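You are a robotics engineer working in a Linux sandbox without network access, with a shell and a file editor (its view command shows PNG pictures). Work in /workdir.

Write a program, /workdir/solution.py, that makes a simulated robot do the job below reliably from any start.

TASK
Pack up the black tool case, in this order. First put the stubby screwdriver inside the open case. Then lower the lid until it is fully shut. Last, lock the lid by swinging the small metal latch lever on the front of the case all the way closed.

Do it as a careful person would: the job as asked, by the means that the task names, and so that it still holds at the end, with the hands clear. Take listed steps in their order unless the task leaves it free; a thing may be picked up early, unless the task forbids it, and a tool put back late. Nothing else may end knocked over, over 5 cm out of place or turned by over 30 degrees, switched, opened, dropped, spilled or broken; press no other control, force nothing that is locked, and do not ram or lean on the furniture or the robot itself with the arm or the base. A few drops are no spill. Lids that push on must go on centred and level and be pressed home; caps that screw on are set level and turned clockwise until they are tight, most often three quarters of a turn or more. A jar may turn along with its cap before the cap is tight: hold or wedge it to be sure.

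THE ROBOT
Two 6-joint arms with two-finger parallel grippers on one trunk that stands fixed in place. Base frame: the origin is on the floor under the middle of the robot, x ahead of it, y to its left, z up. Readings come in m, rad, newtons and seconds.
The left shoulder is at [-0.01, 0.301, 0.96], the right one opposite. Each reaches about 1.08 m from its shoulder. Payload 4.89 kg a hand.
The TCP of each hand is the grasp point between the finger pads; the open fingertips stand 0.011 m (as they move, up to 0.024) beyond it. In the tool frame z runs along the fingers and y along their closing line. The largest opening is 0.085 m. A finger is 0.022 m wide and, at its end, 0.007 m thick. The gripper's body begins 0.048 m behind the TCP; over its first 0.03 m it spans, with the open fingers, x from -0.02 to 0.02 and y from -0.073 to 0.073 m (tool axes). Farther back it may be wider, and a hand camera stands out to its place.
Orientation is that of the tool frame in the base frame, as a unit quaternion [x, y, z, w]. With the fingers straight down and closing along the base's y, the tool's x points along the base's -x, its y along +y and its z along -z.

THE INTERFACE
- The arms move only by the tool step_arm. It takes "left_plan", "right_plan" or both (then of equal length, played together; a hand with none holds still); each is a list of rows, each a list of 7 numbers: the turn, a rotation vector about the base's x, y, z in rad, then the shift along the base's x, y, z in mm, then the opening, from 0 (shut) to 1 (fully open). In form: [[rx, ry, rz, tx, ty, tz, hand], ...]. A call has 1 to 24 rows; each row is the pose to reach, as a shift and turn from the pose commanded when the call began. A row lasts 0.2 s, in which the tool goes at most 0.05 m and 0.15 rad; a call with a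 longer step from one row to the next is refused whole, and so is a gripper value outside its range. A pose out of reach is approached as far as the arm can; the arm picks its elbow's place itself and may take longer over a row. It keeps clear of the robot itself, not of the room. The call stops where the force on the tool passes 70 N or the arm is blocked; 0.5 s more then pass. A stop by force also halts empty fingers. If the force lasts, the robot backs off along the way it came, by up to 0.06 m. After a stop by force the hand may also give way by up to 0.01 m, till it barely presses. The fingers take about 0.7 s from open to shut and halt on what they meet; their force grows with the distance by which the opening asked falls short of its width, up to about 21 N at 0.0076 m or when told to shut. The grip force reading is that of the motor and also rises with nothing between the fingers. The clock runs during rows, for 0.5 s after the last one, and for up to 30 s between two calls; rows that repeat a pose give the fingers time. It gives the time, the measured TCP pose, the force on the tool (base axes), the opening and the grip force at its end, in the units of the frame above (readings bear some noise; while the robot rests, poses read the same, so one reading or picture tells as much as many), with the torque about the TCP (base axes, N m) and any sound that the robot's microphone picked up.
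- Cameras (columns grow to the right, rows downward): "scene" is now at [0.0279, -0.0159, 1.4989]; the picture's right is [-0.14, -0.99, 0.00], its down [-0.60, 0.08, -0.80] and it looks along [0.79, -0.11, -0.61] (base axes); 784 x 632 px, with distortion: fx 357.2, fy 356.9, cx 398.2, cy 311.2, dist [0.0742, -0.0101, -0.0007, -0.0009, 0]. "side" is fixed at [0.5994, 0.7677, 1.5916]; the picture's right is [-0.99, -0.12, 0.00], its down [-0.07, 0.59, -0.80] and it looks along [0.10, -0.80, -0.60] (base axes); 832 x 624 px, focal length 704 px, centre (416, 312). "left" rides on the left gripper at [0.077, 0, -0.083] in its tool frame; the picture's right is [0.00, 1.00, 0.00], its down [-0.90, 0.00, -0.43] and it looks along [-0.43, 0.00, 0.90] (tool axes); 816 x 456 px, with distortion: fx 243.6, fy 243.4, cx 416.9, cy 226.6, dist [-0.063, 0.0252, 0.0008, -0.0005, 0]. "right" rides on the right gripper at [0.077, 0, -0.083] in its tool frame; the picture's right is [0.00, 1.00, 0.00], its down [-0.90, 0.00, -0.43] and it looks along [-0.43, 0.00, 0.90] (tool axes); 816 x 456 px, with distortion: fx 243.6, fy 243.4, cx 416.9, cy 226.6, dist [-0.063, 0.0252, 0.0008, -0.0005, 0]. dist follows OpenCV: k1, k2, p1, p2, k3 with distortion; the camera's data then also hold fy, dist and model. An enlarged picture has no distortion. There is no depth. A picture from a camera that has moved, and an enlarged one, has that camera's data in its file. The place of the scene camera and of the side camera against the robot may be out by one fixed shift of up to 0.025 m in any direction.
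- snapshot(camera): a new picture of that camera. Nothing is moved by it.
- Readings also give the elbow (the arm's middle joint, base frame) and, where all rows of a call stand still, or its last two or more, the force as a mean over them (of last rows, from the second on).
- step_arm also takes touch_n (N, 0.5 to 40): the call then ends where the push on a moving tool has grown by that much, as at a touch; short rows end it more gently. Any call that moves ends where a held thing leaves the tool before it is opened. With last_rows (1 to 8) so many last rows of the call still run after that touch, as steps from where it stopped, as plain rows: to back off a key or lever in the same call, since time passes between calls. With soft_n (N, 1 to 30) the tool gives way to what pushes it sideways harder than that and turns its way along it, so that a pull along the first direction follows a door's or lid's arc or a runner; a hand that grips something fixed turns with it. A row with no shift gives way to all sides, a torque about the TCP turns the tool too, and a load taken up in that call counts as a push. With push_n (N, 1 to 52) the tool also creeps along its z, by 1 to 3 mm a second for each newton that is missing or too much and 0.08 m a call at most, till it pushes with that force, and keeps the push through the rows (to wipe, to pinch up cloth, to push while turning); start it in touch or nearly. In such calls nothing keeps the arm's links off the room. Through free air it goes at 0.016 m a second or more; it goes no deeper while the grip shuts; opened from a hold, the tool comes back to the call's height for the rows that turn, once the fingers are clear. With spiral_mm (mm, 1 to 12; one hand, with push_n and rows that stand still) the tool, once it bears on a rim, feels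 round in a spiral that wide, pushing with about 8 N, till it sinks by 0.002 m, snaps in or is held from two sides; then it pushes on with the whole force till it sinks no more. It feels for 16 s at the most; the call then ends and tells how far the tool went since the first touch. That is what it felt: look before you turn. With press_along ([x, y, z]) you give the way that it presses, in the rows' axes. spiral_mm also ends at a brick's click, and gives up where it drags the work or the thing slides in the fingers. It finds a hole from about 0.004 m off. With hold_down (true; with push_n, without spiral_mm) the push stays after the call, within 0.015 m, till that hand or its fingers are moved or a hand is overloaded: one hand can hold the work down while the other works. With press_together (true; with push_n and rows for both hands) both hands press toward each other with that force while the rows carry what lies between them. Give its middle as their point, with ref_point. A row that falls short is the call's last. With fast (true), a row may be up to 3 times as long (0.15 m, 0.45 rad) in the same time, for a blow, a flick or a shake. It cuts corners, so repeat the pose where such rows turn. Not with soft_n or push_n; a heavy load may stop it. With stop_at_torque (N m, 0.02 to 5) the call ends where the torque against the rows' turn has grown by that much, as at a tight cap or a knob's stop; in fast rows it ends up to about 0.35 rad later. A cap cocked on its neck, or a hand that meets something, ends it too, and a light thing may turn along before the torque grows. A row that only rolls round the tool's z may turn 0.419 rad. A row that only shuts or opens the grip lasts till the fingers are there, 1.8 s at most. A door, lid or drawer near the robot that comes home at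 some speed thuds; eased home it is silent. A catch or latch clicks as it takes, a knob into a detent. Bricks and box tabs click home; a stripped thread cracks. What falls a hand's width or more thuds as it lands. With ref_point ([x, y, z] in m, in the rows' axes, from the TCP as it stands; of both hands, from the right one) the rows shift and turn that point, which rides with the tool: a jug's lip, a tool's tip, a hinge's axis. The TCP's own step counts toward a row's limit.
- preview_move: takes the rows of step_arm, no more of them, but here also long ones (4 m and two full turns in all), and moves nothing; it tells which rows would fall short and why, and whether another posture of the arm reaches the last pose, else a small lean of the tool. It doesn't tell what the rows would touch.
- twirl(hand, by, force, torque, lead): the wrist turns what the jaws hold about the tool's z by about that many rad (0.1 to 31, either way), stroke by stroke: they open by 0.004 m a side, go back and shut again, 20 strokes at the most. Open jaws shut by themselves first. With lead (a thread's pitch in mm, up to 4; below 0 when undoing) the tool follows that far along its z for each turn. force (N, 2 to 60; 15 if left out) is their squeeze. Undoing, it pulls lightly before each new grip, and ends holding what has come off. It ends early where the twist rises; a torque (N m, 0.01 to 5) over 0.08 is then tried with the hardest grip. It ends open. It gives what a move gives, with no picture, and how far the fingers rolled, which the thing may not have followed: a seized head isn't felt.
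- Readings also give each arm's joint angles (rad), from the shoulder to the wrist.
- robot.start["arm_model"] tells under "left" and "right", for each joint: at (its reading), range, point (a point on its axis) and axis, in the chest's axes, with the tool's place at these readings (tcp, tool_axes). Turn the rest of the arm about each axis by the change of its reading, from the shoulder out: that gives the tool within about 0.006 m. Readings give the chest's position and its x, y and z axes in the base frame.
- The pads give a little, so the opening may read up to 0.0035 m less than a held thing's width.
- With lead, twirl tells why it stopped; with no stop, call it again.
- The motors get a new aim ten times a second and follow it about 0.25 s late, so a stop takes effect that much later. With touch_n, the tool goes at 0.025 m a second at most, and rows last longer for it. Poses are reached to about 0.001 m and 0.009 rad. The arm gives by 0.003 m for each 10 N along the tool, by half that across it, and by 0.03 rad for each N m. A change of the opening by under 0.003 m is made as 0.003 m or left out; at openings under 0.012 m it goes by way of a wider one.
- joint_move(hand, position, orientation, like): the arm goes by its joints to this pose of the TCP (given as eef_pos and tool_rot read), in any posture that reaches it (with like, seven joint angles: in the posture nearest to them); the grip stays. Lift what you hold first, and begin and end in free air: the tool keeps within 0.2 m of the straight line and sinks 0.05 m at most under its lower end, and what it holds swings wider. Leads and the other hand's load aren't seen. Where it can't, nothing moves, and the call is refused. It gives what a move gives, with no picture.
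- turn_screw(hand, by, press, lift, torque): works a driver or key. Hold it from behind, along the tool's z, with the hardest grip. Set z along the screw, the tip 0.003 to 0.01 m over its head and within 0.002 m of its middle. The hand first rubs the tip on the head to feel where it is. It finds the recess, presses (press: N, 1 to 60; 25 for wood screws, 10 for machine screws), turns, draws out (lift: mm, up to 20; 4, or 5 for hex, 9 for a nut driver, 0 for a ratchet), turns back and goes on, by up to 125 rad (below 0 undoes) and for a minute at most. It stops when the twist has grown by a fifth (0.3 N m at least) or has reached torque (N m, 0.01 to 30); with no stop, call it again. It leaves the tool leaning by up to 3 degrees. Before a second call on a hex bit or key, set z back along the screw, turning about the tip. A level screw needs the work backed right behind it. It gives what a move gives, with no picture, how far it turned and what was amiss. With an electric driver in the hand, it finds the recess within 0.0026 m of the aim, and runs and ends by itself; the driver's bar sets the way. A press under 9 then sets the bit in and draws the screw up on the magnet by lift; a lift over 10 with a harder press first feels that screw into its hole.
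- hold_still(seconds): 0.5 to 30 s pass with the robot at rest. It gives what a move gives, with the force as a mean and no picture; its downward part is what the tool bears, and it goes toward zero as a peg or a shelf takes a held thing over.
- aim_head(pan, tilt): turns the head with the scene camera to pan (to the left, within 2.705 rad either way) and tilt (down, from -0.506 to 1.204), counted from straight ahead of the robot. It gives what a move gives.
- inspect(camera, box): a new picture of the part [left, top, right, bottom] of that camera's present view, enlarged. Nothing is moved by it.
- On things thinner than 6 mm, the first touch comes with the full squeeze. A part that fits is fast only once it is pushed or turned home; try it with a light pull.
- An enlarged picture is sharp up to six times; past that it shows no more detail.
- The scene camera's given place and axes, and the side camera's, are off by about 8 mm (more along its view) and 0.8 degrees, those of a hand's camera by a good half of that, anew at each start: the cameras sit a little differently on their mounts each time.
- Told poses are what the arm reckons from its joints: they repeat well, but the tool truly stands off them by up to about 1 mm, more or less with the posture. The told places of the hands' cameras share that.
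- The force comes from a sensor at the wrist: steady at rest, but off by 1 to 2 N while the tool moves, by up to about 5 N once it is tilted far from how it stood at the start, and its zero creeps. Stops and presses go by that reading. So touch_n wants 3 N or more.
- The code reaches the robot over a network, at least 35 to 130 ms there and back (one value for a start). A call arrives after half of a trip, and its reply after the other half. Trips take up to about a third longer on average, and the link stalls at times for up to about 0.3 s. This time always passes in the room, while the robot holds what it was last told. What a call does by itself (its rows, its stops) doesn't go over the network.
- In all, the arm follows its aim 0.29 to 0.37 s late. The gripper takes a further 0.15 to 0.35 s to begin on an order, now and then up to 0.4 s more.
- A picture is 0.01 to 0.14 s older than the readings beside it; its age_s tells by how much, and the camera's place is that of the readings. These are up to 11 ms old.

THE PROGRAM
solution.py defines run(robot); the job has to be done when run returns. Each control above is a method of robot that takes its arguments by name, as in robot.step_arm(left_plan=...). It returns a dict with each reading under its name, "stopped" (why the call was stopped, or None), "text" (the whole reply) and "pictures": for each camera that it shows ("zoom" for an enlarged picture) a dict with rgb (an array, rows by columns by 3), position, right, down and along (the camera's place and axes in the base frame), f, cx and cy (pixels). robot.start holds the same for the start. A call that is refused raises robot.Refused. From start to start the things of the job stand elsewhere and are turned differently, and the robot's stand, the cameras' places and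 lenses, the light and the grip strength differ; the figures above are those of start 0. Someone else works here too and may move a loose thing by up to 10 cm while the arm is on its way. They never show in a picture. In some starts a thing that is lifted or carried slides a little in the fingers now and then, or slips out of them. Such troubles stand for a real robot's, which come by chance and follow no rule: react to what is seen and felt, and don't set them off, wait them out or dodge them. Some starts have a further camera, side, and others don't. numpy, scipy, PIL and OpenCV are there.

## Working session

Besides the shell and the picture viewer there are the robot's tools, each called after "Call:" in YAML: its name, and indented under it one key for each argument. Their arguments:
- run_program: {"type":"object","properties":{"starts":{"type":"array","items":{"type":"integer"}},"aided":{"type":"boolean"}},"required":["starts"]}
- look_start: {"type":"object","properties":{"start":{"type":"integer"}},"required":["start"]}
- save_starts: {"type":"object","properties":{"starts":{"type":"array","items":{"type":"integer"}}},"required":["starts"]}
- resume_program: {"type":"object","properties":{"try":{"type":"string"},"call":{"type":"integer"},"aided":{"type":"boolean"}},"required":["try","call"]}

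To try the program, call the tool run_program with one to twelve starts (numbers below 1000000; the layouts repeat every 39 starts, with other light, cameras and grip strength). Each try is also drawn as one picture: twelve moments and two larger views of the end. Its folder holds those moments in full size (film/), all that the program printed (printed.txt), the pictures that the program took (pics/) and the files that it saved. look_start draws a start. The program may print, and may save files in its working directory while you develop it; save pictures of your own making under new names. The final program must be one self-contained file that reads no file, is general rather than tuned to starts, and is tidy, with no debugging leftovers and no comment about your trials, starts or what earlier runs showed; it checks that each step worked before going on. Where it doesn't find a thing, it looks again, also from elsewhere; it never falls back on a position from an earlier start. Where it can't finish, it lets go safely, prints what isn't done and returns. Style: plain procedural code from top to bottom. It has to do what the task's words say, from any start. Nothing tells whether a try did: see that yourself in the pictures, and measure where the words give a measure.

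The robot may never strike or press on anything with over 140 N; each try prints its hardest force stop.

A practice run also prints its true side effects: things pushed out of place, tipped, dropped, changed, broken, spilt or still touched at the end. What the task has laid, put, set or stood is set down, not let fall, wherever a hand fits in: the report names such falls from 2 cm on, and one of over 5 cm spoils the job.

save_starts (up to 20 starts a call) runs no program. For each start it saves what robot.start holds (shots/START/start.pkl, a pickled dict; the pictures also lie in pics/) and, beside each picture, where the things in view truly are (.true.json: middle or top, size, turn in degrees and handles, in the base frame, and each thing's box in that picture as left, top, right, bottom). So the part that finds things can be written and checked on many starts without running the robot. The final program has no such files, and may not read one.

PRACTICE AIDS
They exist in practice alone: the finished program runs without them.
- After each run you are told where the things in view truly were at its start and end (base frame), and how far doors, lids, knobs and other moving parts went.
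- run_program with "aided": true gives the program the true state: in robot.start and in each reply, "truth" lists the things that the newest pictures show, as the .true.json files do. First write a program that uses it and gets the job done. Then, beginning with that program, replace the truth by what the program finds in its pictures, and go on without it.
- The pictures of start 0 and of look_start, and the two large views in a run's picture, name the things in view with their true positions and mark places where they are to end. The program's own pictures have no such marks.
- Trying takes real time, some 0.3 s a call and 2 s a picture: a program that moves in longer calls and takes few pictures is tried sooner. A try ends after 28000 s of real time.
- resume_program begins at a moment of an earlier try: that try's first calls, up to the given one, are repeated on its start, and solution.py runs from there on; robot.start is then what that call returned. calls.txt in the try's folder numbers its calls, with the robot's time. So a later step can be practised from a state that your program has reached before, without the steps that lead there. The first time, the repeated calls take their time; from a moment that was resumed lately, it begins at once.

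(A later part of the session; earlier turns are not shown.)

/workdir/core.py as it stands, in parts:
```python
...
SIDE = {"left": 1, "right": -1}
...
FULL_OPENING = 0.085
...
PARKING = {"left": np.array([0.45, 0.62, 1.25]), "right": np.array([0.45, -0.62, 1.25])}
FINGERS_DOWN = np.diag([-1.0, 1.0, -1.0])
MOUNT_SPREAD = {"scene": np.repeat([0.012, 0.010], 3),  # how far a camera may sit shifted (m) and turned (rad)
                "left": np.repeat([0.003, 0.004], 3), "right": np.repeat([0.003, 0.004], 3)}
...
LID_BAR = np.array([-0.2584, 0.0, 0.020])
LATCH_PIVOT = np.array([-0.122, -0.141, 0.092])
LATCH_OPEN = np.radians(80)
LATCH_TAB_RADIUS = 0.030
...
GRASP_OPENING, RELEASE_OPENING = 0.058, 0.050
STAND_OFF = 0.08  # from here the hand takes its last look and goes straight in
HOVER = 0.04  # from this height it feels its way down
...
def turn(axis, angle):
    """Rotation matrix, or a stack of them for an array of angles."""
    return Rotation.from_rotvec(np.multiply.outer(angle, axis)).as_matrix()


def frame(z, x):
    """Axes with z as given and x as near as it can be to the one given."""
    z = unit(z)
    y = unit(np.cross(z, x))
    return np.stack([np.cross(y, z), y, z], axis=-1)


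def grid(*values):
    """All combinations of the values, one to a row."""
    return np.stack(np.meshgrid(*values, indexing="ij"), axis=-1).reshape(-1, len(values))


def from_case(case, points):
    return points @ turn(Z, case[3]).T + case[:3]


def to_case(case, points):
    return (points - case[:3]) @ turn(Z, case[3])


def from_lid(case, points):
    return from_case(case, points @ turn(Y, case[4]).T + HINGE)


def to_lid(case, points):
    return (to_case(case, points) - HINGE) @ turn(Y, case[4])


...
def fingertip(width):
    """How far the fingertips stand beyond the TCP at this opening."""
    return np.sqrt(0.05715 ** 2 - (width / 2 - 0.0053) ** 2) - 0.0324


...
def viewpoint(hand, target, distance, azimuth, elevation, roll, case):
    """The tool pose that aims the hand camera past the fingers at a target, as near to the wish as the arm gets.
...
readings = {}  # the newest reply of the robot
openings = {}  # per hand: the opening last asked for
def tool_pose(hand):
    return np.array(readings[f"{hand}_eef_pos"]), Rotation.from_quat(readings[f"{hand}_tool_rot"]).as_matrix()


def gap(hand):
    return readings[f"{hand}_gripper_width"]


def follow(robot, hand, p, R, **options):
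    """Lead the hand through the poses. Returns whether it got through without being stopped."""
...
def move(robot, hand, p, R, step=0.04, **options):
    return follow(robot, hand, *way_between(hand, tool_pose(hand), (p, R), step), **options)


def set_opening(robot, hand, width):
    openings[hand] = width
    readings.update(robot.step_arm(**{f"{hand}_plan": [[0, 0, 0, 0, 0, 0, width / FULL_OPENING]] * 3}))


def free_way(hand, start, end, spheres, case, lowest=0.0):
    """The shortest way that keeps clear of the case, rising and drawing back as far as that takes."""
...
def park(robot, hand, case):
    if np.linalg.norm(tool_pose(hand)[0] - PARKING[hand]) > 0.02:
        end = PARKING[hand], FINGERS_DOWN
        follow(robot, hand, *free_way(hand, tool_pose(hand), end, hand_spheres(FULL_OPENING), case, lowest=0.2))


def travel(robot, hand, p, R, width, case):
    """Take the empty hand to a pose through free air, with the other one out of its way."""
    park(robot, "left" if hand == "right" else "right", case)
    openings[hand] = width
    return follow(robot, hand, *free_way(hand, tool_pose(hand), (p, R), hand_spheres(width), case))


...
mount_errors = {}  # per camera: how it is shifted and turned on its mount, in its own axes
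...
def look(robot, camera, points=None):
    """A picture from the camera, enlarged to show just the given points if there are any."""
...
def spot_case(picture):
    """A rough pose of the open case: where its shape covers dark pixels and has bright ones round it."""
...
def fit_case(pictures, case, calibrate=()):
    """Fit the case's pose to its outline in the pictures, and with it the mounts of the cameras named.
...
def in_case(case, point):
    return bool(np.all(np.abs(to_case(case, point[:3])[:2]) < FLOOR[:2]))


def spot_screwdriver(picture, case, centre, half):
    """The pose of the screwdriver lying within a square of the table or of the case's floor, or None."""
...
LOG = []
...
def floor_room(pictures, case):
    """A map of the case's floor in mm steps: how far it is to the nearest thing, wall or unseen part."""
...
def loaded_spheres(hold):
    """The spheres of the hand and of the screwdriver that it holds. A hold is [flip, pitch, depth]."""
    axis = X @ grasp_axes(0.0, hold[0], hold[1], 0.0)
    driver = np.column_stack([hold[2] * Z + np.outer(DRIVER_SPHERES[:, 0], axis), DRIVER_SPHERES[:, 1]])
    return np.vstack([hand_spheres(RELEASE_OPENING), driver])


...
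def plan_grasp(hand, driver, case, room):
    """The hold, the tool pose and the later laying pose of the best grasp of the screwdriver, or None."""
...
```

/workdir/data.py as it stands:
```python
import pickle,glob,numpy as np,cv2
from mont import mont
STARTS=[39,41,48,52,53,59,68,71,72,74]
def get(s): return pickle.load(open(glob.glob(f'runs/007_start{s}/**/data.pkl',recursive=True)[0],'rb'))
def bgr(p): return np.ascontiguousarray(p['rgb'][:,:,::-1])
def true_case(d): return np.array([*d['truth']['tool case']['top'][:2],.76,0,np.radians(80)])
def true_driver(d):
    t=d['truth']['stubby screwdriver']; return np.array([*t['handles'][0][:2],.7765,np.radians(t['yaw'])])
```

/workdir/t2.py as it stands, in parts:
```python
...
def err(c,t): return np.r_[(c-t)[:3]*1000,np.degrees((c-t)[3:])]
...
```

```bash
cd /workdir && cat > parts/g_survey.py <<'EOF'
# ---------------------------------------------------------------- looking round

def look_at_case(robot, camera, case):
    body = from_case(case, grid([-0.16, 0.17], [-0.25, 0.25], [-0.01, 0.13]))
    return look(robot, camera, np.vstack([body, from_lid(case, grid([-0.3], [-0.25, 0.25], [-0.02, 0.05]))]))


def view_case(robot, hand, case, azimuth, elevation, roll):
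    """A picture of the case from a hand's camera. The angles are those for the left hand, in degrees."""
    target = from_case(case, np.array([0.02, 0.0, 0.08 + 0.07 * np.sin(case[4])]))
    pose = viewpoint(hand, target, 0.5, azimuth * SIDE[hand], elevation, roll * SIDE[hand], case)
    travel(robot, hand, *pose, FULL_OPENING, case)
    return look_at_case(robot, hand, case)


def survey_case(robot):
    """Find the open case and measure it from all round. Returns its pose and the map of its floor, or None twice."""
    for pan, tilt in ((0.05, 0.68), (-0.4, 0.6), (0.5, 0.6), (0.0, 0.45)):
        readings.update(robot.aim_head(pan=pan, tilt=tilt))
        mount_errors.update({camera: np.zeros(6) for camera in MOUNT_SPREAD})
        case = spot_case(look(robot, "scene"))
        if case is None:
            continue
        pictures = [look_at_case(robot, "scene", case)]
        case, share = fit_case(pictures, case)
        if share < 0.35:
            continue
        for hand in ("right", "left"):
            pictures += [view_case(robot, hand, case, *view) for view in ((5, 40, -90), (40, 30, 0), (20, 70, 90))]
        park(robot, "left", case)
        case, share = fit_case(pictures, case, calibrate=list(MOUNT_SPREAD))
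        if share > 0.75:
            return case, floor_room(pictures[3::3], case)
    return None, None


def track_case(case, pictures):
    """Bring the case's pose up to date from the pictures. Returns whether they show it near where it was."""
    fitted, share = fit_case(pictures, case)
    if share > 0.5:
        case[:] = fitted
    return share > 0.5


def look_for_screwdriver(robot, camera, case, centre, half):
    corners = np.r_[centre[:2], case[2]] + (half + 0.04) * grid([-1, 1], [-1, 1], [0])
    return spot_screwdriver(look(robot, camera, corners), case, centre, half)


def view_screwdriver(robot, case, centre, half, azimuth=20, roll=0):
    """Take the nearer hand's camera over a square of the table or the case and look for the screwdriver there."""
    hand = "left" if to_case(case, centre[:3])[1] > -0.05 else "right"
    pose = viewpoint(hand, centre[:3], 0.12 + 1.6 * half, azimuth * SIDE[hand], 80, roll * SIDE[hand], case)
    travel(robot, hand, *pose, FULL_OPENING, case)
    return look_for_screwdriver(robot, hand, case, centre, half)


def find_screwdriver(robot, case, last_place):
    """The screwdriver's pose or None. Looks where it last was, then from the head, then all round with the hands."""
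    if last_place is not None:
        driver = view_screwdriver(robot, case, np.r_[last_place[:2], case[2]], 0.16)
        if driver is not None:
            return driver
    for hand in SIDE:
        park(robot, hand, case)
    for y in (0.45, -0.45):
        driver = look_for_screwdriver(robot, "scene", case, from_case(case, np.array([0.05, y, 0.0])), 0.26)
        if driver is not None:
            driver = view_screwdriver(robot, case, driver, 0.12)
        if driver is not None:
            return driver
    for x, y in ((0, 0.1), (0, -0.1), (-0.05, 0.36), (0.2, 0.4), (-0.05, 0.65), (0.2, 0.68), (-0.18, 0.1), (0, -0.38)):
        for azimuth, roll in ((20, 0), (70, 80)):
            driver = view_screwdriver(robot, case, from_case(case, np.array([x, y, 0.0])), 0.16, azimuth, roll)
            if driver is not None:
                return driver
    return None


EOF
cat > parts/h_stow.py <<'EOF'
# ---------------------------------------------------------------- step 1: the screwdriver

def holds_screwdriver(hand):
    return openings[hand] == 0 and 0.015 < gap(hand) < 0.040


def pick_up(robot, case, room, driver):
    """Grasp the screwdriver and lift it a little. Returns the hand and its plan, or None twice with empty hands."""
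    for _ in range(3):
        hands = ("left", "right") if to_case(case, driver[:3])[1] > 0 else ("right", "left")
        for hand in hands:
            plan = plan_grasp(hand, driver, case, room)
            if plan is not None:
                break
        else:
            return None, None
        p, R = plan[1]
        travel(robot, hand, p - STAND_OFF * R[:, 2], R, GRASP_OPENING, case)
        seen = look_for_screwdriver(robot, hand, case, driver, 0.04)
        if seen is None:
            return None, None
        shift, driver = seen - driver, seen
        if np.linalg.norm(shift[:3]) < 0.006 and np.cos(shift[3]) > np.cos(0.15):
            break
    else:
        return None, None
    p = p + shift[:3]
    move(robot, hand, p - 0.04 * R[:, 2], R, step=0.02)
    if move(robot, hand, p, R, step=0.003, touch_n=4):
        set_opening(robot, hand, 0.0)
        if gap(hand) > 0.026 and move(robot, hand, p - HOVER * R[:, 2], R, step=0.008) and holds_screwdriver(hand):
            return hand, plan
        set_down(robot, hand, p, R)
    else:
        move(robot, hand, p - STAND_OFF * R[:, 2], R, step=0.02)
    return None, None


def set_down(robot, hand, p, R):
    """Lower the hand to a pose by touch, let go and draw back. Returns whether it held the screwdriver till then."""
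    for _ in range(4):
        move(robot, hand, p - 0.004 * Z, R, step=0.002, touch_n=3)
        if tool_pose(hand)[0][2] < p[2] + 0.004:
            break
    held = holds_screwdriver(hand)
    set_opening(robot, hand, max(RELEASE_OPENING, gap(hand) + 0.01))
    move(robot, hand, p - HOVER * R[:, 2] + 0.01 * Z, R, step=0.008)
    return held


def stow_screwdriver(robot, case, room):
    """Lay the screwdriver in the case, picking it up anew wherever it falls. Returns whether it is seen there."""
    last_place, laid = None, False
    for _ in range(8):
        driver = find_screwdriver(robot, case, last_place)
        if driver is None:
            return False
        if laid and in_case(case, driver):
            return True
        last_place, laid = driver[:3], False
        hand, plan = pick_up(robot, case, room, driver)
        if plan is None:
            continue
        hold, _, (p, R) = plan
        way = free_way(hand, tool_pose(hand), (p + HOVER * Z, R), loaded_spheres(hold), case, lowest=0.2)
        follow(robot, hand, *way)
        last_place = tool_pose(hand)[0]
        if holds_screwdriver(hand):
            laid = set_down(robot, hand, p, R)
    return False


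EOF
cat > parts/i_close.py <<'EOF'
# ---------------------------------------------------------------- steps 2 and 3: the lid and the latch

def reaching_axes(case, camera_side):
    """Tool axes that reach for the case's front from slightly above, with the camera toward the given side."""
    return turn(Z, case[3]) @ frame(turn(Y, np.radians(22)) @ X, camera_side)


def bar_poses(case, angles):
    """The tool poses that hold the lid's bar between the fingertips at these angles of the lid."""
    R = reaching_axes(case, -Y)
    p = np.array([from_lid(np.r_[case[:4], angle], LID_BAR) for angle in angles]) - 0.012 * R[:, 2]
    return p, np.tile(R, (len(p), 1, 1))


def measure_case(robot, case):
    """Measure the case and its lid anew. Returns whether it was found."""
    for hand in SIDE:
        park(robot, hand, case)
    pictures = [look_at_case(robot, "scene", case)]
    pictures += [view_case(robot, "right", case, *view) for view in ((40, 30, 0), (5, 30, -90))]
    return track_case(case, pictures)


def lower_lid(robot, case):
    """Take the lid by its bar and lead it down till it rests."""
    (p,), (R,) = bar_poses(case, [case[4]])
    travel(robot, "right", p - 0.06 * R[:, 2], R, BAR_OPENING, case)
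    if move(robot, "right", p, R, step=0.005, touch_n=4):
        set_opening(robot, "right", 0.0)
        near = min(case[4], np.radians(5))
        if gap("right") > 0.003 and follow(robot, "right", *bar_poses(case, np.arange(case[4], near, -0.04))):
            follow(robot, "right", *bar_poses(case, np.arange(near, -0.035, -0.006)), touch_n=10)
        bar = to_lid(case, tool_pose("right")[0] + 0.012 * R[:, 2])
        case[4] += np.arctan2(bar[2], -bar[0]) - np.arctan2(LID_BAR[2], -LID_BAR[0])
        set_opening(robot, "right", BAR_OPENING)
    move(robot, "right", tool_pose("right")[0] - 0.06 * R[:, 2], R, step=0.015)


def shut_lid(robot, case):
    """Lower the lid till it is seen to be shut. Returns whether it is."""
    for _ in range(4):
        if not measure_case(robot, case):
            return False
        if case[4] < np.radians(1):
            return True
        lower_lid(robot, case)
    return False


def latch_poses(case, angles, gaps):
    """The tool poses that put the shut fingertips these gaps outside the latch's tab at these angles of it."""
    R = reaching_axes(case, -Z)
    tips = np.array([turn(X, angle) @ [-0.010, -aside, LATCH_TAB_RADIUS] for angle, aside in zip(angles, gaps)])
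    return from_case(case, LATCH_PIVOT + tips) - fingertip(0.0) * R[:, 2], np.tile(R, (len(tips), 1, 1))


def swing_latch(robot, case):
    """Put the shut fingertips under the latch's tab and push it round to its stop."""
    (p,), (R,) = latch_poses(case, [LATCH_OPEN], [0.028])
    ahead = turn(Z, case[3]) @ X
    travel(robot, "right", p - 0.06 * ahead, R, 0.0, case)
    if move(robot, "right", p, R, step=0.005, touch_n=4):
        degrees = np.arange(80, -16, -2.0)
        p, Rs = latch_poses(case, np.radians(np.maximum(degrees, 0)), np.interp(degrees, [-16, 0, 12, 25, 70, 80], [0.004, 0.012, 0.014, 0.016, 0.018, 0.022]))
        for _ in range(3):
            first = np.argmin(np.linalg.norm(p - tool_pose("right")[0], axis=1))
            follow(robot, "right", p[first:], Rs[first:], touch_n=5)
            if np.linalg.norm(tool_pose("right")[0] - p[first]) < 0.0015:
                break
        move(robot, "right", tool_pose("right")[0] - 0.008 * np.cross(Z, ahead), R, step=0.004)
    move(robot, "right", tool_pose("right")[0] - 0.06 * ahead, R, step=0.015)


def lock_latch(robot, case):
    """Swing the latch till it is seen to be closed. Returns whether it is."""
    pivot = from_case(case, LATCH_PIVOT)
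    R = reaching_axes(case, -Z)
    for _ in range(2):
        travel(robot, "right", from_case(case, LATCH_PIVOT + [-0.11, -0.015, 0.07]), R, FULL_OPENING, case)
        look(robot, "right", pivot + grid([0], [-0.08, 0.05], [-0.02, 0.08]))
        if _ == 0:
            swing_latch(robot, case)
    return True


def run(robot):
    readings.update(robot.start)
    for hand in SIDE:
        openings[hand] = FULL_OPENING
        move(robot, hand, PARKING[hand], FINGERS_DOWN)
    case, room = survey_case(robot)
    if case is None:
        print("Nothing is done: the tool case was not found.")
    elif not stow_screwdriver(robot, case, room):
        print("Not done: the screwdriver is not in the case, so the lid and the latch are left open.")
    elif not shut_lid(robot, case):
        print("Not done: the lid is not shut and the latch is left open.")
    elif not lock_latch(robot, case):
        print("Not done: the latch is not closed.")
    else:
        print("Done: the screwdriver is in the case, the lid is shut and the latch is closed.")
EOF
cat > parts/dev_tail.py <<'EOF'


# ======== DEV
import pickle, time, traceback
_log = []; _pics = []; _depth = [0]; _truth = {}
def _f(v):
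    if isinstance(v, np.ndarray): return np.array2string(v, precision=4, suppress_small=True, max_line_width=300) if v.size <= 6 else f'<{v.shape}>'
    if isinstance(v, (tuple, list)): return '(' + ', '.join(_f(a) for a in v) + ')'
    if isinstance(v, dict): return f"pic{v.get('n')}:{v.get('camera')}"
    if isinstance(v, (float, np.floating)): return '%.4f' % v
    if isinstance(v, (str, int, bool, np.bool_, type(None))): return str(v)
    return '.'
def _L(*a): _log.append('  ' * _depth[0] + ' '.join(a))
def _wrap(name):
    fn = globals()[name]
    def w(*a, **k):
        _L(name, _f(a)); _depth[0] += 1; t0 = time.process_time()
        try: r = fn(*a, **k)
        finally: _depth[0] -= 1
        extra = ''
        if name == 'spot_screwdriver':
            extra = ' '.join('%.2f/%.2f' % l[:2] for l in LOG); a[0]['spot'] = [np.copy(x) for x in a[1:]]
        if name == 'look':
            r['n'] = len(_pics); r['mounts'] = dict(mount_errors); r['truth'] = dict(_truth); _pics.append(r); _log.pop(); return r
        if name in ('fit_case', 'latch_angle'):
            for p in (a[0] if isinstance(a[0], list) else [a[0]]): p['case'] = np.copy(a[1]); p['use'] = name
        _L('->', _f(r), extra, 'cpu %.1f' % (time.process_time() - t0))
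        return r
    globals()[name] = w
for _n in 'look spot_screwdriver fit_case survey_case find_screwdriver plan_grasp pick_up set_down stow_screwdriver lower_lid shut_lid swing_latch lock_latch latch_angle carry nudge'.split():
    if _n in globals(): _wrap(_n)
class _Robot:
    def __init__(s, r): s.r = r; s.start = r.start; s.Refused = r.Refused
    def __getattr__(s, n):
        def f(**k):
            r = getattr(s.r, n)(**k)
            for t in r.get('truth') or []:
                if t['name'].startswith(('stubby', 'tool case')):
                    if _truth.get(t['name'], {}).get('centre') != t.get('centre') or _truth.get(t['name'], {}).get('now') != t.get('now'):
                        _L('TRUTH', str({a: b for a, b in t.items() if a in ('name', 'handles', 'now', 'yaw', 'tilt', 'top')}))
                    _truth[t['name']] = t
            if n == 'step_arm':
                h = 'left' if 'left_plan' in k else 'right'
                _L('%.1f' % r['time_s'], h[0].upper(), str(len(k[h + '_plan'])), 'T%s' % k['touch_n'] if 'touch_n' in k else '', _f(np.array(r[h + '_eef_pos'])), 'F', str(r[h + '_contact_force']), 'w', str(r[h + '_gripper_width']), str(r['stopped'] or '')[:110], str({a: b for a, b in r.items() if 'sound' in a or 'hear' in a} or ''))
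            return r
        return f
_run = run
def run(robot):
    try: _run(_Robot(robot))
    except Exception: print(traceback.format_exc())
    open('log.txt', 'w').write('\n'.join(_log) + '\n'); pickle.dump(_pics, open('pics.pkl', 'wb'))
EOF
sed -i 's/^LATCH_PIVOT = /BAR_OPENING = 0.024\nLATCH_PIVOT = /' parts/a_geometry.py
cat > build.sh <<'EOF'
cat parts/[a-z]_*.py > core.py
if [ "$1" = dev ]; then cat core.py parts/dev_tail.py > solution.py; fi
if [ "$1" = final ]; then cp core.py solution.py; fi
EOF
sh build.sh dev; python3 - <<'EOF'
from t2 import *
for s in STARTS:
    d=get(s);t=true_case(d)
    for c in('scene','left','right'): mount_errors[c]=np.zeros(6)
    c1,q1=fit_case([d['scene_case'][1]],spot_case(d['scene_case'][0]))
    P=[d[f'{h}_case{i}'][1] for i in range(3) for h in SIDE]+[d['scene_case'][1]];t0=time.time()
    c3,q3=fit_case(P,c1,['left','right','scene']);t1=time.time()
    c4,q4=fit_case([d[k][1] for k in('scene_case','right_case0','right_case2')],c3)
    c5,q5=fit_case([d[k][1] for k in('scene_case',)],c3)
    print(s,err(c1,t),err(c3,t),round(q3,2),round(t1-t0,1),err(c4,t),round(q4,2),err(c5,t),round(q5,2))
EOF
```

```text
39 [ 13.1   4.4 -20.4   0.5   0.2] [ 0.3  0.1  1.2 -0.1 -0.1] 0.96 6.9 [ 0.7  0.1  1.4 -0.1 -0.1] 0.94 [-0.7  0.1  0.8 -0.   0.2] 0.98
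41 [ -0.4   3.8 -26.8  -0.    0.3] [-0.6  0.4  1.1  0.1 -0. ] 0.93 7.1 [-0.8  0.3  1.   0.1 -0. ] 0.9 [-0.8  0.4  1.   0.1  0. ] 0.81
48 [-19.4  -7.6  -9.3  -0.8   0.2] [ 1.2  0.6 -1.4  0.1 -0.1] 0.93 6.6 [ 0.2  0.1 -1.8  0.1  0. ] 0.9 [ 0.6  0.4 -1.8  0.1  0.1] 0.82
52 [-13.9   1.4  -5.3   0.4   0.8] [ 0.2  0.2 -0.8 -0.1  0. ] 0.9 7.1 [-0.6 -0.2 -1.2 -0.1  0.1] 0.85 [-0.1  0.2 -0.9 -0.1  0.1] 0.8
53 [ -5.1   7.8 -17.8  -1.   -0.1] [-1.8 -0.5  0.3 -0.1 -0. ] 0.96 6.2 [-2.1 -0.7  0.1 -0.2 -0. ] 0.94 [-1.7 -0.4  0.2 -0.2 -0.1] 0.97
59 [ -3.4 -14.4   4.1   0.5  -0.2] [-0.6  0.3 -0.5 -0.   0. ] 0.95 5.2 [-0.6  0.1 -0.6 -0.1 -0.1] 0.96 [-0.5  0.2 -0.5 -0.  -0. ] 0.96
68 [-9.2 15.4  6.   0.8  0.1] [ 1.9 -0.9 -0.3 -0.1 -0.1] 0.98 6.2 [ 1.5 -0.9 -0.6 -0.2 -0.1] 0.98 [ 1.7 -0.7 -0.4 -0.1 -0. ] 1.0
71 [-10.5 -13.6 -19.8  -0.6   0.1] [-0.2 -0.6  0.9 -0.  -0. ] 0.95 7.7 [-0.6 -0.6  0.3 -0.  -0. ] 0.95 [-0.4 -0.8  0.6 -0.  -0. ] 0.89
72 [-20.2   2.7  -3.5   0.   -0.1] [ 0.4 -1.2 -0.4 -0.  -0. ] 0.93 6.7 [ 0.2 -1.5 -0.6 -0.  -0.1] 0.91 [ 0.2 -1.2 -0.5 -0.  -0. ] 0.8
74 [-0.3 -8.5 14.1 -0.2 -0.2] [-0.7  0.9  1.7  0.  -0.1] 0.96 5.8 [-1.3  0.7  1.4  0.  -0.1] 0.96 [-0.6  0.8  1.8  0.  -0.1] 0.96
```

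Call:
run_program:
  starts: [0,1,9,20,23,32]
  aided: true

```text
start 0: the program ran to its end; ended at 233 s after 104 calls; force stops 0; side effects: none; picture: runs/008_start0/film.png
truly, at the start (base frame, m): stubby screwdriver middle [0.99, 0.236, 0.776], turned 59.0 degrees; tool case top [0.97, -0.15, 0.768], turned -90.0 degrees; tool case lid middle [1.093, -0.15, 1.001], turned to 80.0 degrees (shut 0.0, open 105.0); tool case latch middle [0.843, -0.319, 0.858], turned to 80.0 degrees (shut 0.0, open 80.0)
truly, at the end (base frame, m): stubby screwdriver middle [0.935, -0.106, 0.784], turned -128.0 degrees; tool case top [0.966, -0.149, 0.768], turned -89.0 degrees; tool case lid middle [0.965, -0.15, 0.907], turned to -0.0 degrees (shut 0.0, open 105.0); tool case latch middle [0.841, -0.291, 0.881], turned to -0.0 degrees (shut 0.0, open 80.0); purple overgrip roll middle [0.927, -0.19, 0.781], turned -89.0 degrees; black tool case middle [0.945, -0.15, 0.82], turned -89.0 degrees; insulating tape middle [1.008, -0.279, 0.777], turned -129.0 degrees; spare string hook middle [0.986, -0.038, 0.773], turned -84.0 degrees
truly, parts that move: tool case lid turns from 0 (shut) to 105 (open) degrees: 80 at the start, -0 to 80.4 on the way, -0 at the end; tool case latch turns from 0 (shut) to 80 (open) degrees: 80 at the start, -0 to 80 on the way, -0 at the end
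Done: the screwdriver is in the case, the lid is shut and the latch is closed.

start 1: the program ran to its end; ended at 193 s after 87 calls; force stops 0; side effects: none; picture: runs/008_start1/film.png
truly, at the start (base frame, m): stubby screwdriver middle [0.75, 0.2, 0.776], turned -90.0 degrees; tool case top [0.77, -0.15, 0.768], turned -90.0 degrees; tool case lid middle [0.893, -0.15, 1.001], turned to 80.0 degrees (shut 0.0, open 105.0); tool case latch middle [0.643, -0.319, 0.858], turned to 80.0 degrees (shut 0.0, open 80.0)
truly, at the end (base frame, m): stubby screwdriver middle [0.785, -0.112, 0.784], turned 48.0 degrees; tool case top [0.77, -0.15, 0.768], turned -90.0 degrees; tool case lid middle [0.769, -0.15, 0.907], turned to -0.0 degrees (shut 0.0, open 105.0); tool case latch middle [0.643, -0.29, 0.881], turned to -0.0 degrees (shut 0.0, open 80.0); purple overgrip roll middle [0.73, -0.19, 0.781], turned -90.0 degrees; black tool case middle [0.748, -0.15, 0.82], turned -90.0 degrees; insulating tape middle [0.81, -0.28, 0.777], turned -129.0 degrees; spare string hook middle [0.791, -0.039, 0.773], turned -85.0 degrees
truly, parts that move: tool case lid turns from 0 (shut) to 105 (open) degrees: 80 at the start, -0 to 80.3 on the way, -0 at the end; tool case latch turns from 0 (shut) to 80 (open) degrees: 80 at the start, -0 to 80 on the way, -0 at the end
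Done: the screwdriver is in the case, the lid is shut and the latch is closed.

start 9: the program ran to its end; ended at 200 s after 86 calls; force stops 0; side effects: none; picture: runs/008_start9/film.png
truly, at the start (base frame, m): stubby screwdriver middle [0.994, 0.131, 0.776], turned 45.0 degrees; tool case top [0.92, -0.15, 0.768], turned -90.0 degrees; tool case lid middle [1.043, -0.15, 1.001], turned to 80.0 degrees (shut 0.0, open 105.0); tool case latch middle [0.793, -0.319, 0.858], turned to 80.0 degrees (shut 0.0, open 80.0)
truly, at the end (base frame, m): stubby screwdriver middle [0.946, -0.12, 0.784], turned 29.0 degrees; tool case top [0.92, -0.15, 0.768], turned -90.0 degrees; tool case lid middle [0.919, -0.15, 0.907], turned to -0.0 degrees (shut 0.0, open 105.0); tool case latch middle [0.793, -0.29, 0.881], turned to -0.0 degrees (shut 0.0, open 80.0); purple overgrip roll middle [0.88, -0.19, 0.781], turned -90.0 degrees; black tool case middle [0.898, -0.15, 0.82], turned -90.0 degrees; insulating tape middle [0.96, -0.28, 0.777], turned -129.0 degrees; spare string hook middle [0.941, -0.039, 0.773], turned -85.0 degrees
truly, parts that move: tool case lid turns from 0 (shut) to 105 (open) degrees: 80 at the start, -0 to 80.2 on the way, -0 at the end; tool case latch turns from 0 (shut) to 80 (open) degrees: 80 at the start, -0 to 80 on the way, -0 at the end
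Done: the screwdriver is in the case, the lid is shut and the latch is closed.

start 20: the program ran to its end; ended at 230 s after 100 calls; force stops 0; side effects: none; picture: runs/008_start20/film.png
truly, at the start (base frame, m): stubby screwdriver middle [0.957, 0.221, 0.776], turned -174.0 degrees; tool case top [0.87, -0.05, 0.768], turned -90.0 degrees; tool case lid middle [0.993, -0.05, 1.001], turned to 80.0 degrees (shut 0.0, open 105.0); tool case latch middle [0.743, -0.219, 0.858], turned to 80.0 degrees (shut 0.0, open 80.0)
truly, at the end (base frame, m): stubby screwdriver middle [0.89, -0.012, 0.785], turned 38.0 degrees; tool case top [0.87, -0.05, 0.768], turned -90.0 degrees; tool case lid middle [0.869, -0.05, 0.907], turned to -0.0 degrees (shut 0.0, open 105.0); tool case latch middle [0.743, -0.19, 0.881], turned to -0.0 degrees (shut 0.0, open 80.0); purple overgrip roll middle [0.83, -0.09, 0.781], turned -90.0 degrees; black tool case middle [0.848, -0.05, 0.82], turned -90.0 degrees; insulating tape middle [0.91, -0.18, 0.777], turned -129.0 degrees; spare string hook middle [0.891, 0.06, 0.773], turned -85.0 degrees
truly, parts that move: tool case lid turns from 0 (shut) to 105 (open) degrees: 80 at the start, -0 to 80 on the way, -0 at the end; tool case latch turns from 0 (shut) to 80 (open) degrees: 80 at the start, -0 to 80 on the way, -0 at the end
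Done: the screwdriver is in the case, the lid is shut and the latch is closed.

start 23: the program ran to its end; ended at 207 s after 92 calls; force stops 0; side effects: none; picture: runs/008_start23/film.png
truly, at the start (base frame, m): stubby screwdriver middle [0.95, 0.2, 0.776], turned -90.0 degrees; tool case top [0.97, -0.15, 0.768], turned -90.0 degrees; tool case lid middle [1.093, -0.15, 1.001], turned to 80.0 degrees (shut 0.0, open 105.0); tool case latch middle [0.843, -0.319, 0.858], turned to 80.0 degrees (shut 0.0, open 80.0)
truly, at the end (base frame, m): stubby screwdriver middle [0.941, -0.091, 0.784], turned -129.0 degrees; tool case top [0.969, -0.15, 0.768], turned -90.0 degrees; tool case lid middle [0.967, -0.15, 0.907], turned to -0.0 degrees (shut 0.0, open 105.0); tool case latch middle [0.842, -0.291, 0.881], turned to -0.0 degrees (shut 0.0, open 80.0); purple overgrip roll middle [0.929, -0.19, 0.781], turned -90.0 degrees; black tool case middle [0.947, -0.15, 0.82], turned -90.0 degrees; insulating tape middle [1.009, -0.28, 0.777], turned -129.0 degrees; spare string hook middle [0.989, -0.039, 0.773], turned -85.0 degrees
truly, parts that move: tool case lid turns from 0 (shut) to 105 (open) degrees: 80 at the start, -0 to 80.4 on the way, -0 at the end; tool case latch turns from 0 (shut) to 80 (open) degrees: 80 at the start, -0 to 80 on the way, -0 at the end
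Done: the screwdriver is in the case, the lid is shut and the latch is closed.

start 32: the program ran to its end; ended at 205 s after 86 calls; force stops 0; side effects: none; picture: runs/008_start32/film.png
truly, at the start (base frame, m): stubby screwdriver middle [1.021, 0.177, 0.776], turned -103.0 degrees; tool case top [0.92, -0.15, 0.768], turned -90.0 degrees; tool case lid middle [1.043, -0.15, 1.001], turned to 80.0 degrees (shut 0.0, open 105.0); tool case latch middle [0.793, -0.319, 0.858], turned to 80.0 degrees (shut 0.0, open 80.0)
truly, at the end (base frame, m): stubby screwdriver middle [0.954, -0.112, 0.785], turned 46.0 degrees; tool case top [0.92, -0.15, 0.768], turned -90.0 degrees; tool case lid middle [0.918, -0.15, 0.907], turned to -0.0 degrees (shut 0.0, open 105.0); tool case latch middle [0.792, -0.29, 0.881], turned to -0.0 degrees (shut 0.0, open 80.0); purple overgrip roll middle [0.88, -0.19, 0.781], turned -90.0 degrees; black tool case middle [0.898, -0.15, 0.82], turned -90.0 degrees; insulating tape middle [0.96, -0.28, 0.777], turned -129.0 degrees; spare string hook middle [0.941, -0.039, 0.773], turned -85.0 degrees
truly, parts that move: tool case lid turns from 0 (shut) to 105 (open) degrees: 80 at the start, -0 to 80.2 on the way, -0 at the end; tool case latch turns from 0 (shut) to 80 (open) degrees: 80 at the start, -0 to 80 on the way, -0 at the end
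Done: the screwdriver is in the case, the lid is shut and the latch is closed.
```

```bash
cd /workdir && ls runs/008_start0 && cut -c1-230 $(find runs/008_start0 -name log.txt)
```

```text
calls.txt
film
film.png
log.txt
pics
pics.pkl
printed.txt
solution.py
TRUTH {'name': 'stubby screwdriver', 'yaw': 59.0, 'tilt': 0, 'handles': [[0.977, 0.213, 0.776]]}
TRUTH {'name': 'tool case lid', 'handles': [[1.062, -0.15, 1.138]], 'now': 80.0}
TRUTH {'name': 'tool case latch', 'handles': [[0.836, -0.32, 0.857]], 'now': 80.0}
3.6 L 14  [0.4497 0.6206 1.2504] F [-0.5, 0.0, 0.5] w 0.0851  
6.8 R 12  [ 0.4503 -0.6207  1.2504] F [0.1, 0.1, 0.7] w 0.0851  
survey_case (.)
  fit_case ((pic1:scene), [ 1.     -0.14    0.72    0.      1.4835])
  -> ([ 0.9609 -0.1383  0.7527 -0.0016  1.3946], 0.8409)  cpu 0.8
  15.7 R 18  [ 0.6761 -0.2226  1.1573] F [-1.4, -0.2, 1.7] w 0.0851  
  20.1 R 16  [ 0.7501 -0.3665  1.1478] F [-1.7, -0.1, 1.7] w 0.0851  
  24.7 R 17  [ 0.8145 -0.1387  1.2731] F [0.1, 0.4, 1.2] w 0.0851  
  29.5 R 18  [ 0.4496 -0.6201  1.25  ] F [0.2, 0.3, 1.1] w 0.0851  
  34.5 L 21  [ 0.6754 -0.0528  1.1578] F [-3.4, 2.0, -1.9] w 0.0851  
  39.0 L 16  [0.7512 0.0894 1.1475] F [-1.9, 0.9, -1.8] w 0.0851  
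  43.4 L 16  [ 0.7685 -0.0787  1.2439] F [-2.6, 1.5, -1.2] w 0.0851  
  48.9 L 22  [0.4502 0.6206 1.25  ] F [-0.2, 0.2, 0.1] w 0.0851  
  fit_case ((pic1:scene, pic2:right, pic3:right, pic4:right, pic5:left, pic6:left, pic7:left), [ 0.9609 -0.1383  0.7527 -0.0016  1.3946])
  -> ([ 0.9686 -0.151   0.7602 -0.0008  1.3958], 0.9387)  cpu 8.9
-> ([ 0.9686 -0.151   0.7602 -0.0008  1.3958], <(425, 425)>)  cpu 13.3
stow_screwdriver (., [ 0.9686 -0.151   0.7602 -0.0008  1.3958], <(425, 425)>)
  find_screwdriver (., [ 0.9686 -0.151   0.7602 -0.0008  1.3958], None)
    spot_screwdriver (pic8:scene, [ 0.9686 -0.151   0.7602 -0.0008  1.3958], [1.019  0.299  0.7602], 0.2600)
    -> [0.978  0.212  0.7767 1.1519] 0.40/0.48 0.22/0.23 0.21/0.20 0.19/0.22 cpu 3.6
    66.7 L 19  [0.9453 0.2393 0.9953] F [-0.9, 0.7, -1.0] w 0.0851  
    spot_screwdriver (pic9:left, [ 0.9686 -0.151   0.7602 -0.0008  1.3958], [0.978  0.212  0.7767 1.1519], 0.1200)
    -> [0.978  0.214  0.7767 1.0996] 0.48/0.54 0.17/0.54 0.13/0.14 0.12/0.23 cpu 1.4
  -> [0.978  0.214  0.7767 1.0996]  cpu 5.1
  pick_up (., [ 0.9686 -0.151   0.7602 -0.0008  1.3958], <(425, 425)>, [0.978  0.214  0.7767 1.0996])
    plan_grasp (left, [0.978  0.214  0.7767 1.0996], [ 0.9686 -0.151   0.7602 -0.0008  1.3958], <(425, 425)>)
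    -> ([0.     0.     0.0148], ([0.9752 0.2154 0.7912], <(3, 3)>), ([ 0.9484 -0.0857  0.8049], <(3, 3)>))  cpu 1.4
    73.6 L 12  [0.9607 0.2227 0.8694] F [-1.4, 0.5, 0.2] w 0.0583  
    spot_screwdriver (pic10:left, [ 0.9686 -0.151   0.7602 -0.0008  1.3958], [0.978  0.214  0.7767 1.0996], 0.0400)
    -> [0.977  0.215  0.7767 1.0472] 0.51/0.51 0.20/0.38 0.14/0.17 0.10/0.27 cpu 1.1
    76.1 L 2  [0.9665 0.2202 0.8304] F [-1.5, 0.4, -0.6] w 0.0583  
    79.7 L 14 T4 [0.9742 0.2166 0.7912] F [-1.1, 0.8, -0.1] w 0.0583  
    81.7 L 3  [0.9743 0.2166 0.7915] F [-0.6, 0.6, -0.1] w 0.0344  
    TRUTH {'name': 'stubby screwdriver', 'yaw': 55.0, 'tilt': 0, 'handles': [[0.971, 0.212, 0.776]]}
    83.5 L 5  [0.9671 0.2202 0.83  ] F [-1.0, 0.7, 0.0] w 0.0 stopped in row 5 (left hand): the held thing left the tool; the commanded pose is now the measured one 
    set_down (., left, [0.9742 0.2164 0.7912], <(3, 3)>)
      TRUTH {'name': 'stubby screwdriver', 'yaw': 55.0, 'tilt': 0, 'handles': [[0.971, 0.212, 0.776]]}
      86.2 L 22 T3 [0.9691 0.2185 0.8164] F [-1.0, 0.8, 0.3] w 0.0 stopped in row 10 (left hand): the force on the tool changed by as much as was asked; the commanded pose now l 
      87.5 L 15 T3 [0.9691 0.2184 0.8164] F [-1.6, 0.8, -0.2] w 0.0 stopped in row 3 (left hand): the force on the tool changed by as much as was asked; the commanded pose now li 
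      TRUTH {'name': 'stubby screwdriver', 'yaw': 55.0, 'tilt': 1, 'handles': [[0.971, 0.212, 0.776]]}
      88.6 L 15 T3 [0.969  0.2182 0.8163] F [-1.8, 0.8, 0.2] w 0.0 stopped in row 3 (left hand): the force on the tool changed by as much as was asked; the commanded pose now li 
      TRUTH {'name': 'stubby screwdriver', 'yaw': 55.0, 'tilt': 0, 'handles': [[0.971, 0.212, 0.776]]}
      89.8 L 15 T3 [0.9695 0.2182 0.8165] F [-1.2, 0.3, -0.1] w 0.0 stopped in row 3 (left hand): the force on the tool changed by as much as was asked; the commanded pose now li 
      TRUTH {'name': 'stubby screwdriver', 'yaw': 59.0, 'tilt': 42, 'handles': [[0.96, 0.22, 0.778]]}
      92.2 L 3  [0.97  0.219 0.816] F [-1.5, 0.7, 0.3] w 0.0503  
      93.8 L 4  [0.9661 0.2196 0.8405] F [-1.2, 0.7, -0.7] w 0.0503  
    -> False  cpu 0.0
  -> (None, None)  cpu 2.7
  find_screwdriver (., [ 0.9686 -0.151   0.7602 -0.0008  1.3958], [0.978  0.214  0.7767])
    97.7 L 12  [0.9204 0.2517 1.0364] F [-1.2, 0.4, -0.4] w 0.0851  
    spot_screwdriver (pic11:left, [ 0.9686 -0.151   0.7602 -0.0008  1.3958], [0.978  0.214  0.7602], 0.1600)
    -> [0.961  0.22   0.7767 0.9948] 0.52/0.62 0.20/0.44 0.15/0.18 0.14/0.15 cpu 1.9
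  -> [0.961  0.22   0.7767 0.9948]  cpu 2.1
  pick_up (., [ 0.9686 -0.151   0.7602 -0.0008  1.3958], <(425, 425)>, [0.961  0.22   0.7767 0.9948])
    plan_grasp (left, [0.961  0.22   0.7767 0.9948], [ 0.9686 -0.151   0.7602 -0.0008  1.3958], <(425, 425)>)
    -> ([0.     0.     0.0148], ([0.9584 0.2217 0.7912], <(3, 3)>), ([ 0.9484 -0.0857  0.8049], <(3, 3)>))  cpu 1.9
    105.2 L 11  [0.944  0.2309 0.8696] F [-0.9, 0.4, -0.1] w 0.0583  
    spot_screwdriver (pic12:left, [ 0.9686 -0.151   0.7602 -0.0008  1.3958], [0.961  0.22   0.7767 0.9948], 0.0400)
    -> [0.962  0.222  0.7767 0.9948] 0.51/0.58 0.14/0.45 0.13/0.30 0.10/0.09 cpu 1.3
    108.2 L 3  [0.9532 0.2278 0.8302] F [-1.4, 0.4, -0.5] w 0.0583  
    111.8 L 14 T4 [0.959  0.2235 0.7911] F [-2.1, 0.3, -0.1] w 0.0583  
    TRUTH {'name': 'stubby screwdriver', 'yaw': 59.0, 'tilt': 42, 'handles': [[0.96, 0.22, 0.778]]}
    113.8 L 3  [0.959  0.2237 0.7913] F [-1.8, 0.3, 0.3] w 0.0359  
    TRUTH {'name': 'stubby screwdriver', 'yaw': 59.0, 'tilt': 42, 'handles': [[0.954, 0.225, 0.817]]}
    115.5 L 5  [0.9525 0.2284 0.8301] F [-1.6, 0.4, -1.8] w 0.0359  
  -> (left, ([0.     0.     0.0148], ([0.9584 0.2217 0.7912], <(3, 3)>), ([ 0.9484 -0.0857  0.8049], <(3, 3)>)))  cpu 3.4
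  TRUTH {'name': 'stubby screwdriver', 'yaw': -85.0, 'tilt': 21, 'handles': [[0.943, -0.006, 0.948]]}
  121.3 L 24  [ 0.9383 -0.0044  0.9606] F [-2.1, 1.2, -2.0] w 0.0359  
  TRUTH {'name': 'stubby screwdriver', 'yaw': -131.0, 'tilt': 1, 'handles': [[0.955, -0.089, 0.833]]}
  124.1 L 10  [ 0.9489 -0.0857  0.8446] F [-1.8, 0.8, -2.0] w 0.0359  
  set_down (., left, [ 0.9484 -0.0857  0.8049], <(3, 3)>)
    TRUTH {'name': 'stubby screwdriver', 'yaw': -131.0, 'tilt': 1, 'handles': [[0.955, -0.089, 0.789]]}
    129.2 L 22 T3 [ 0.9487 -0.0857  0.8013] F [-2.1, 0.6, -2.3] w 0.0359  
    TRUTH {'name': 'stubby screwdriver', 'yaw': -129.0, 'tilt': 0, 'handles': [[0.955, -0.086, 0.784]]}
    131.0 L 3  [ 0.9487 -0.0857  0.8013] F [-2.1, 0.5, -1.5] w 0.05  
    TRUTH {'name': 'stubby screwdriver', 'yaw': -128.0, 'tilt': 0, 'handles': [[0.951, -0.086, 0.784]]}
    TRUTH {'name': 'tool case lid', 'handles': [[1.06, -0.148, 1.138]], 'now': 80.3}
    TRUTH {'name': 'tool case latch', 'handles': [[0.834, -0.321, 0.857]], 'now': 80.0}
    133.2 L 7  [ 0.9339 -0.0717  0.8493] F [-2.5, 0.6, -1.8] w 0.0496  
  -> True  cpu 0.0
  find_screwdriver (., [ 0.9686 -0.151   0.7602 -0.0008  1.3958], [ 0.9489 -0.0857  0.8446])
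    138.8 L 24  [ 0.847  -0.033   1.0395] F [-2.0, 0.6, -1.5] w 0.0847  
    139.8 L 1  [ 0.8467 -0.0332  1.0215] F [-1.9, 1.3, -0.7] w 0.0847  
    spot_screwdriver (pic13:left, [ 0.9686 -0.151   0.7602 -0.0008  1.3958], [ 0.9489 -0.0857  0.7602], 0.1600)
    -> [ 1.0289 -0.2197  0.7847  4.8171] 0.35/0.35 0.31/0.30 0.26/0.26 0.25/0.35 cpu 1.8
  -> [ 1.0289 -0.2197  0.7847  4.8171]  cpu 2.0
-> True  cpu 15.5
shut_lid (., [ 0.9686 -0.151   0.7602 -0.0008  1.3958])
  147.1 L 22  [0.4495 0.6192 1.2502] F [0.0, 0.2, 0.4] w 0.0847  
  150.9 R 13  [ 0.7582 -0.3796  1.155 ] F [-1.8, -0.5, 1.4] w 0.0851  
  155.4 R 16  [ 0.6442 -0.239   1.1076] F [-1.5, 0.1, 1.6] w 0.0851  
  fit_case ((pic14:scene, pic15:right, pic16:right), [ 0.9686 -0.151   0.7602 -0.0008  1.3958])
  -> ([ 0.9648 -0.1505  0.76    0.0104  1.401 ], 0.9273)  cpu 1.6
  lower_lid (., [ 0.9648 -0.1505  0.76    0.0104  1.401 ])
    163.7 R 24  [ 0.9392 -0.1634  1.1559] F [-1.7, 0.0, 1.7] w 0.0243  
    165.5 R 5  [ 0.9916 -0.15    1.1655] F [-1.2, 0.5, 1.4] w 0.0243  
    168.6 R 12 T4 [ 1.0464 -0.1493  1.143 ] F [-2.0, 0.4, 1.2] w 0.0243  
    TRUTH {'name': 'tool case lid', 'handles': [[1.06, -0.148, 1.138]], 'now': 80.4}
    171.3 R 3  [ 1.0473 -0.1496  1.142 ] F [-0.2, 0.8, 1.7] w 0.008  
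    TRUTH {'name': 'tool case lid', 'handles': [[0.864, -0.151, 1.018]], 'now': 27.7}
    177.7 R 24  [ 0.85   -0.1521  1.0234] F [-4.9, -0.6, 2.6] w 0.008  
    TRUTH {'name': 'tool case lid', 'handles': [[0.829, -0.151, 0.929]], 'now': 6.4}
    180.3 R 9  [ 0.8163 -0.1523  0.9343] F [-6.0, -1.5, 1.5] w 0.008  
    TRUTH {'name': 'tool case lid', 'handles': [[0.825, -0.151, 0.9]], 'now': -0.0}
    185.1 R 21 T10 [ 0.8126 -0.1522  0.9054] F [-4.7, 1.0, 1.5] w 0.008 stopped in row 20 (right hand): the force on the tool changed by as much as was asked; the commanded pose now  
    186.9 R 3  [ 0.8139 -0.1513  0.9053] F [-1.4, 0.0, 1.1] w 0.0243  
    188.5 R 4  [ 0.7578 -0.1523  0.9276] F [-1.1, 0.0, 1.3] w 0.0243  
  -> None  cpu 0.2
  193.5 R 21  [ 0.4498 -0.6195  1.2499] F [-0.4, 0.1, 0.9] w 0.0243  
  198.1 R 13  [ 0.7548 -0.3785  1.0866] F [-1.6, -0.4, 1.8] w 0.0851  
  202.6 R 16  [ 0.6407 -0.2387  1.0382] F [-1.4, 0.1, 2.1] w 0.0851  
  fit_case ((pic17:scene, pic18:right, pic19:right), [ 0.9648 -0.1505  0.76    0.0104  0.0036])
  -> ([ 0.9642 -0.1508  0.7615  0.0103 -0.0001], 0.9056)  cpu 1.3
-> True  cpu 4.1
lock_latch (., [ 0.9642 -0.1508  0.7615  0.0103 -0.0001])
  208.2 R 16  [ 0.7334 -0.3092  0.9231] F [-1.8, 0.1, 1.1] w 0.0851  
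  swing_latch (., [ 0.9642 -0.1508  0.7615  0.0103 -0.0001])
    211.3 R 5  [ 0.7516 -0.3288  0.8407] F [-1.5, 0.4, 1.7] w 0.0  
    214.5 R 12 T4 [ 0.8113 -0.3272  0.8408] F [-1.8, 0.2, 0.7] w 0.0  
    TRUTH {'name': 'tool case latch', 'handles': [[0.834, -0.307, 0.877]], 'now': 31.7}
    220.1 R 24 T5 [ 0.8106 -0.3245  0.8775] F [-1.7, -1.6, -0.2] w 0.0  
    TRUTH {'name': 'tool case latch', 'handles': [[0.834, -0.292, 0.881]], 'now': -0.0}
    224.4 R 24 T5 [ 0.8121 -0.308   0.8918] F [-1.5, -1.1, 1.3] w 0.0 stopped in row 18 (right hand): the force on the tool changed by as much as was asked; the commanded pose now  
    226.0 R 10 T5 [ 0.8106 -0.3073  0.893 ] F [-2.0, -0.8, 0.8] w 0.0 stopped in row 5 (right hand): the force on the tool changed by as much as was asked; the commanded pose now l 
    227.4 R 9 T5 [ 0.8106 -0.3074  0.8932] F [-1.4, -1.6, 0.7] w 0.0 stopped in row 4 (right hand): the force on the tool changed by as much as was asked; the commanded pose now l 
    228.6 R 2  [ 0.8105 -0.3157  0.8928] F [-1.1, 0.3, 0.8] w 0.0  
    230.2 R 4  [ 0.7509 -0.3164  0.8939] F [-1.0, 0.3, 1.2] w 0.0  
  -> None  cpu 0.1
  232.6 R 3  [ 0.7343 -0.3092  0.9227] F [-0.9, 0.3, 0.9] w 0.0847  
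-> True  cpu 0.3
```

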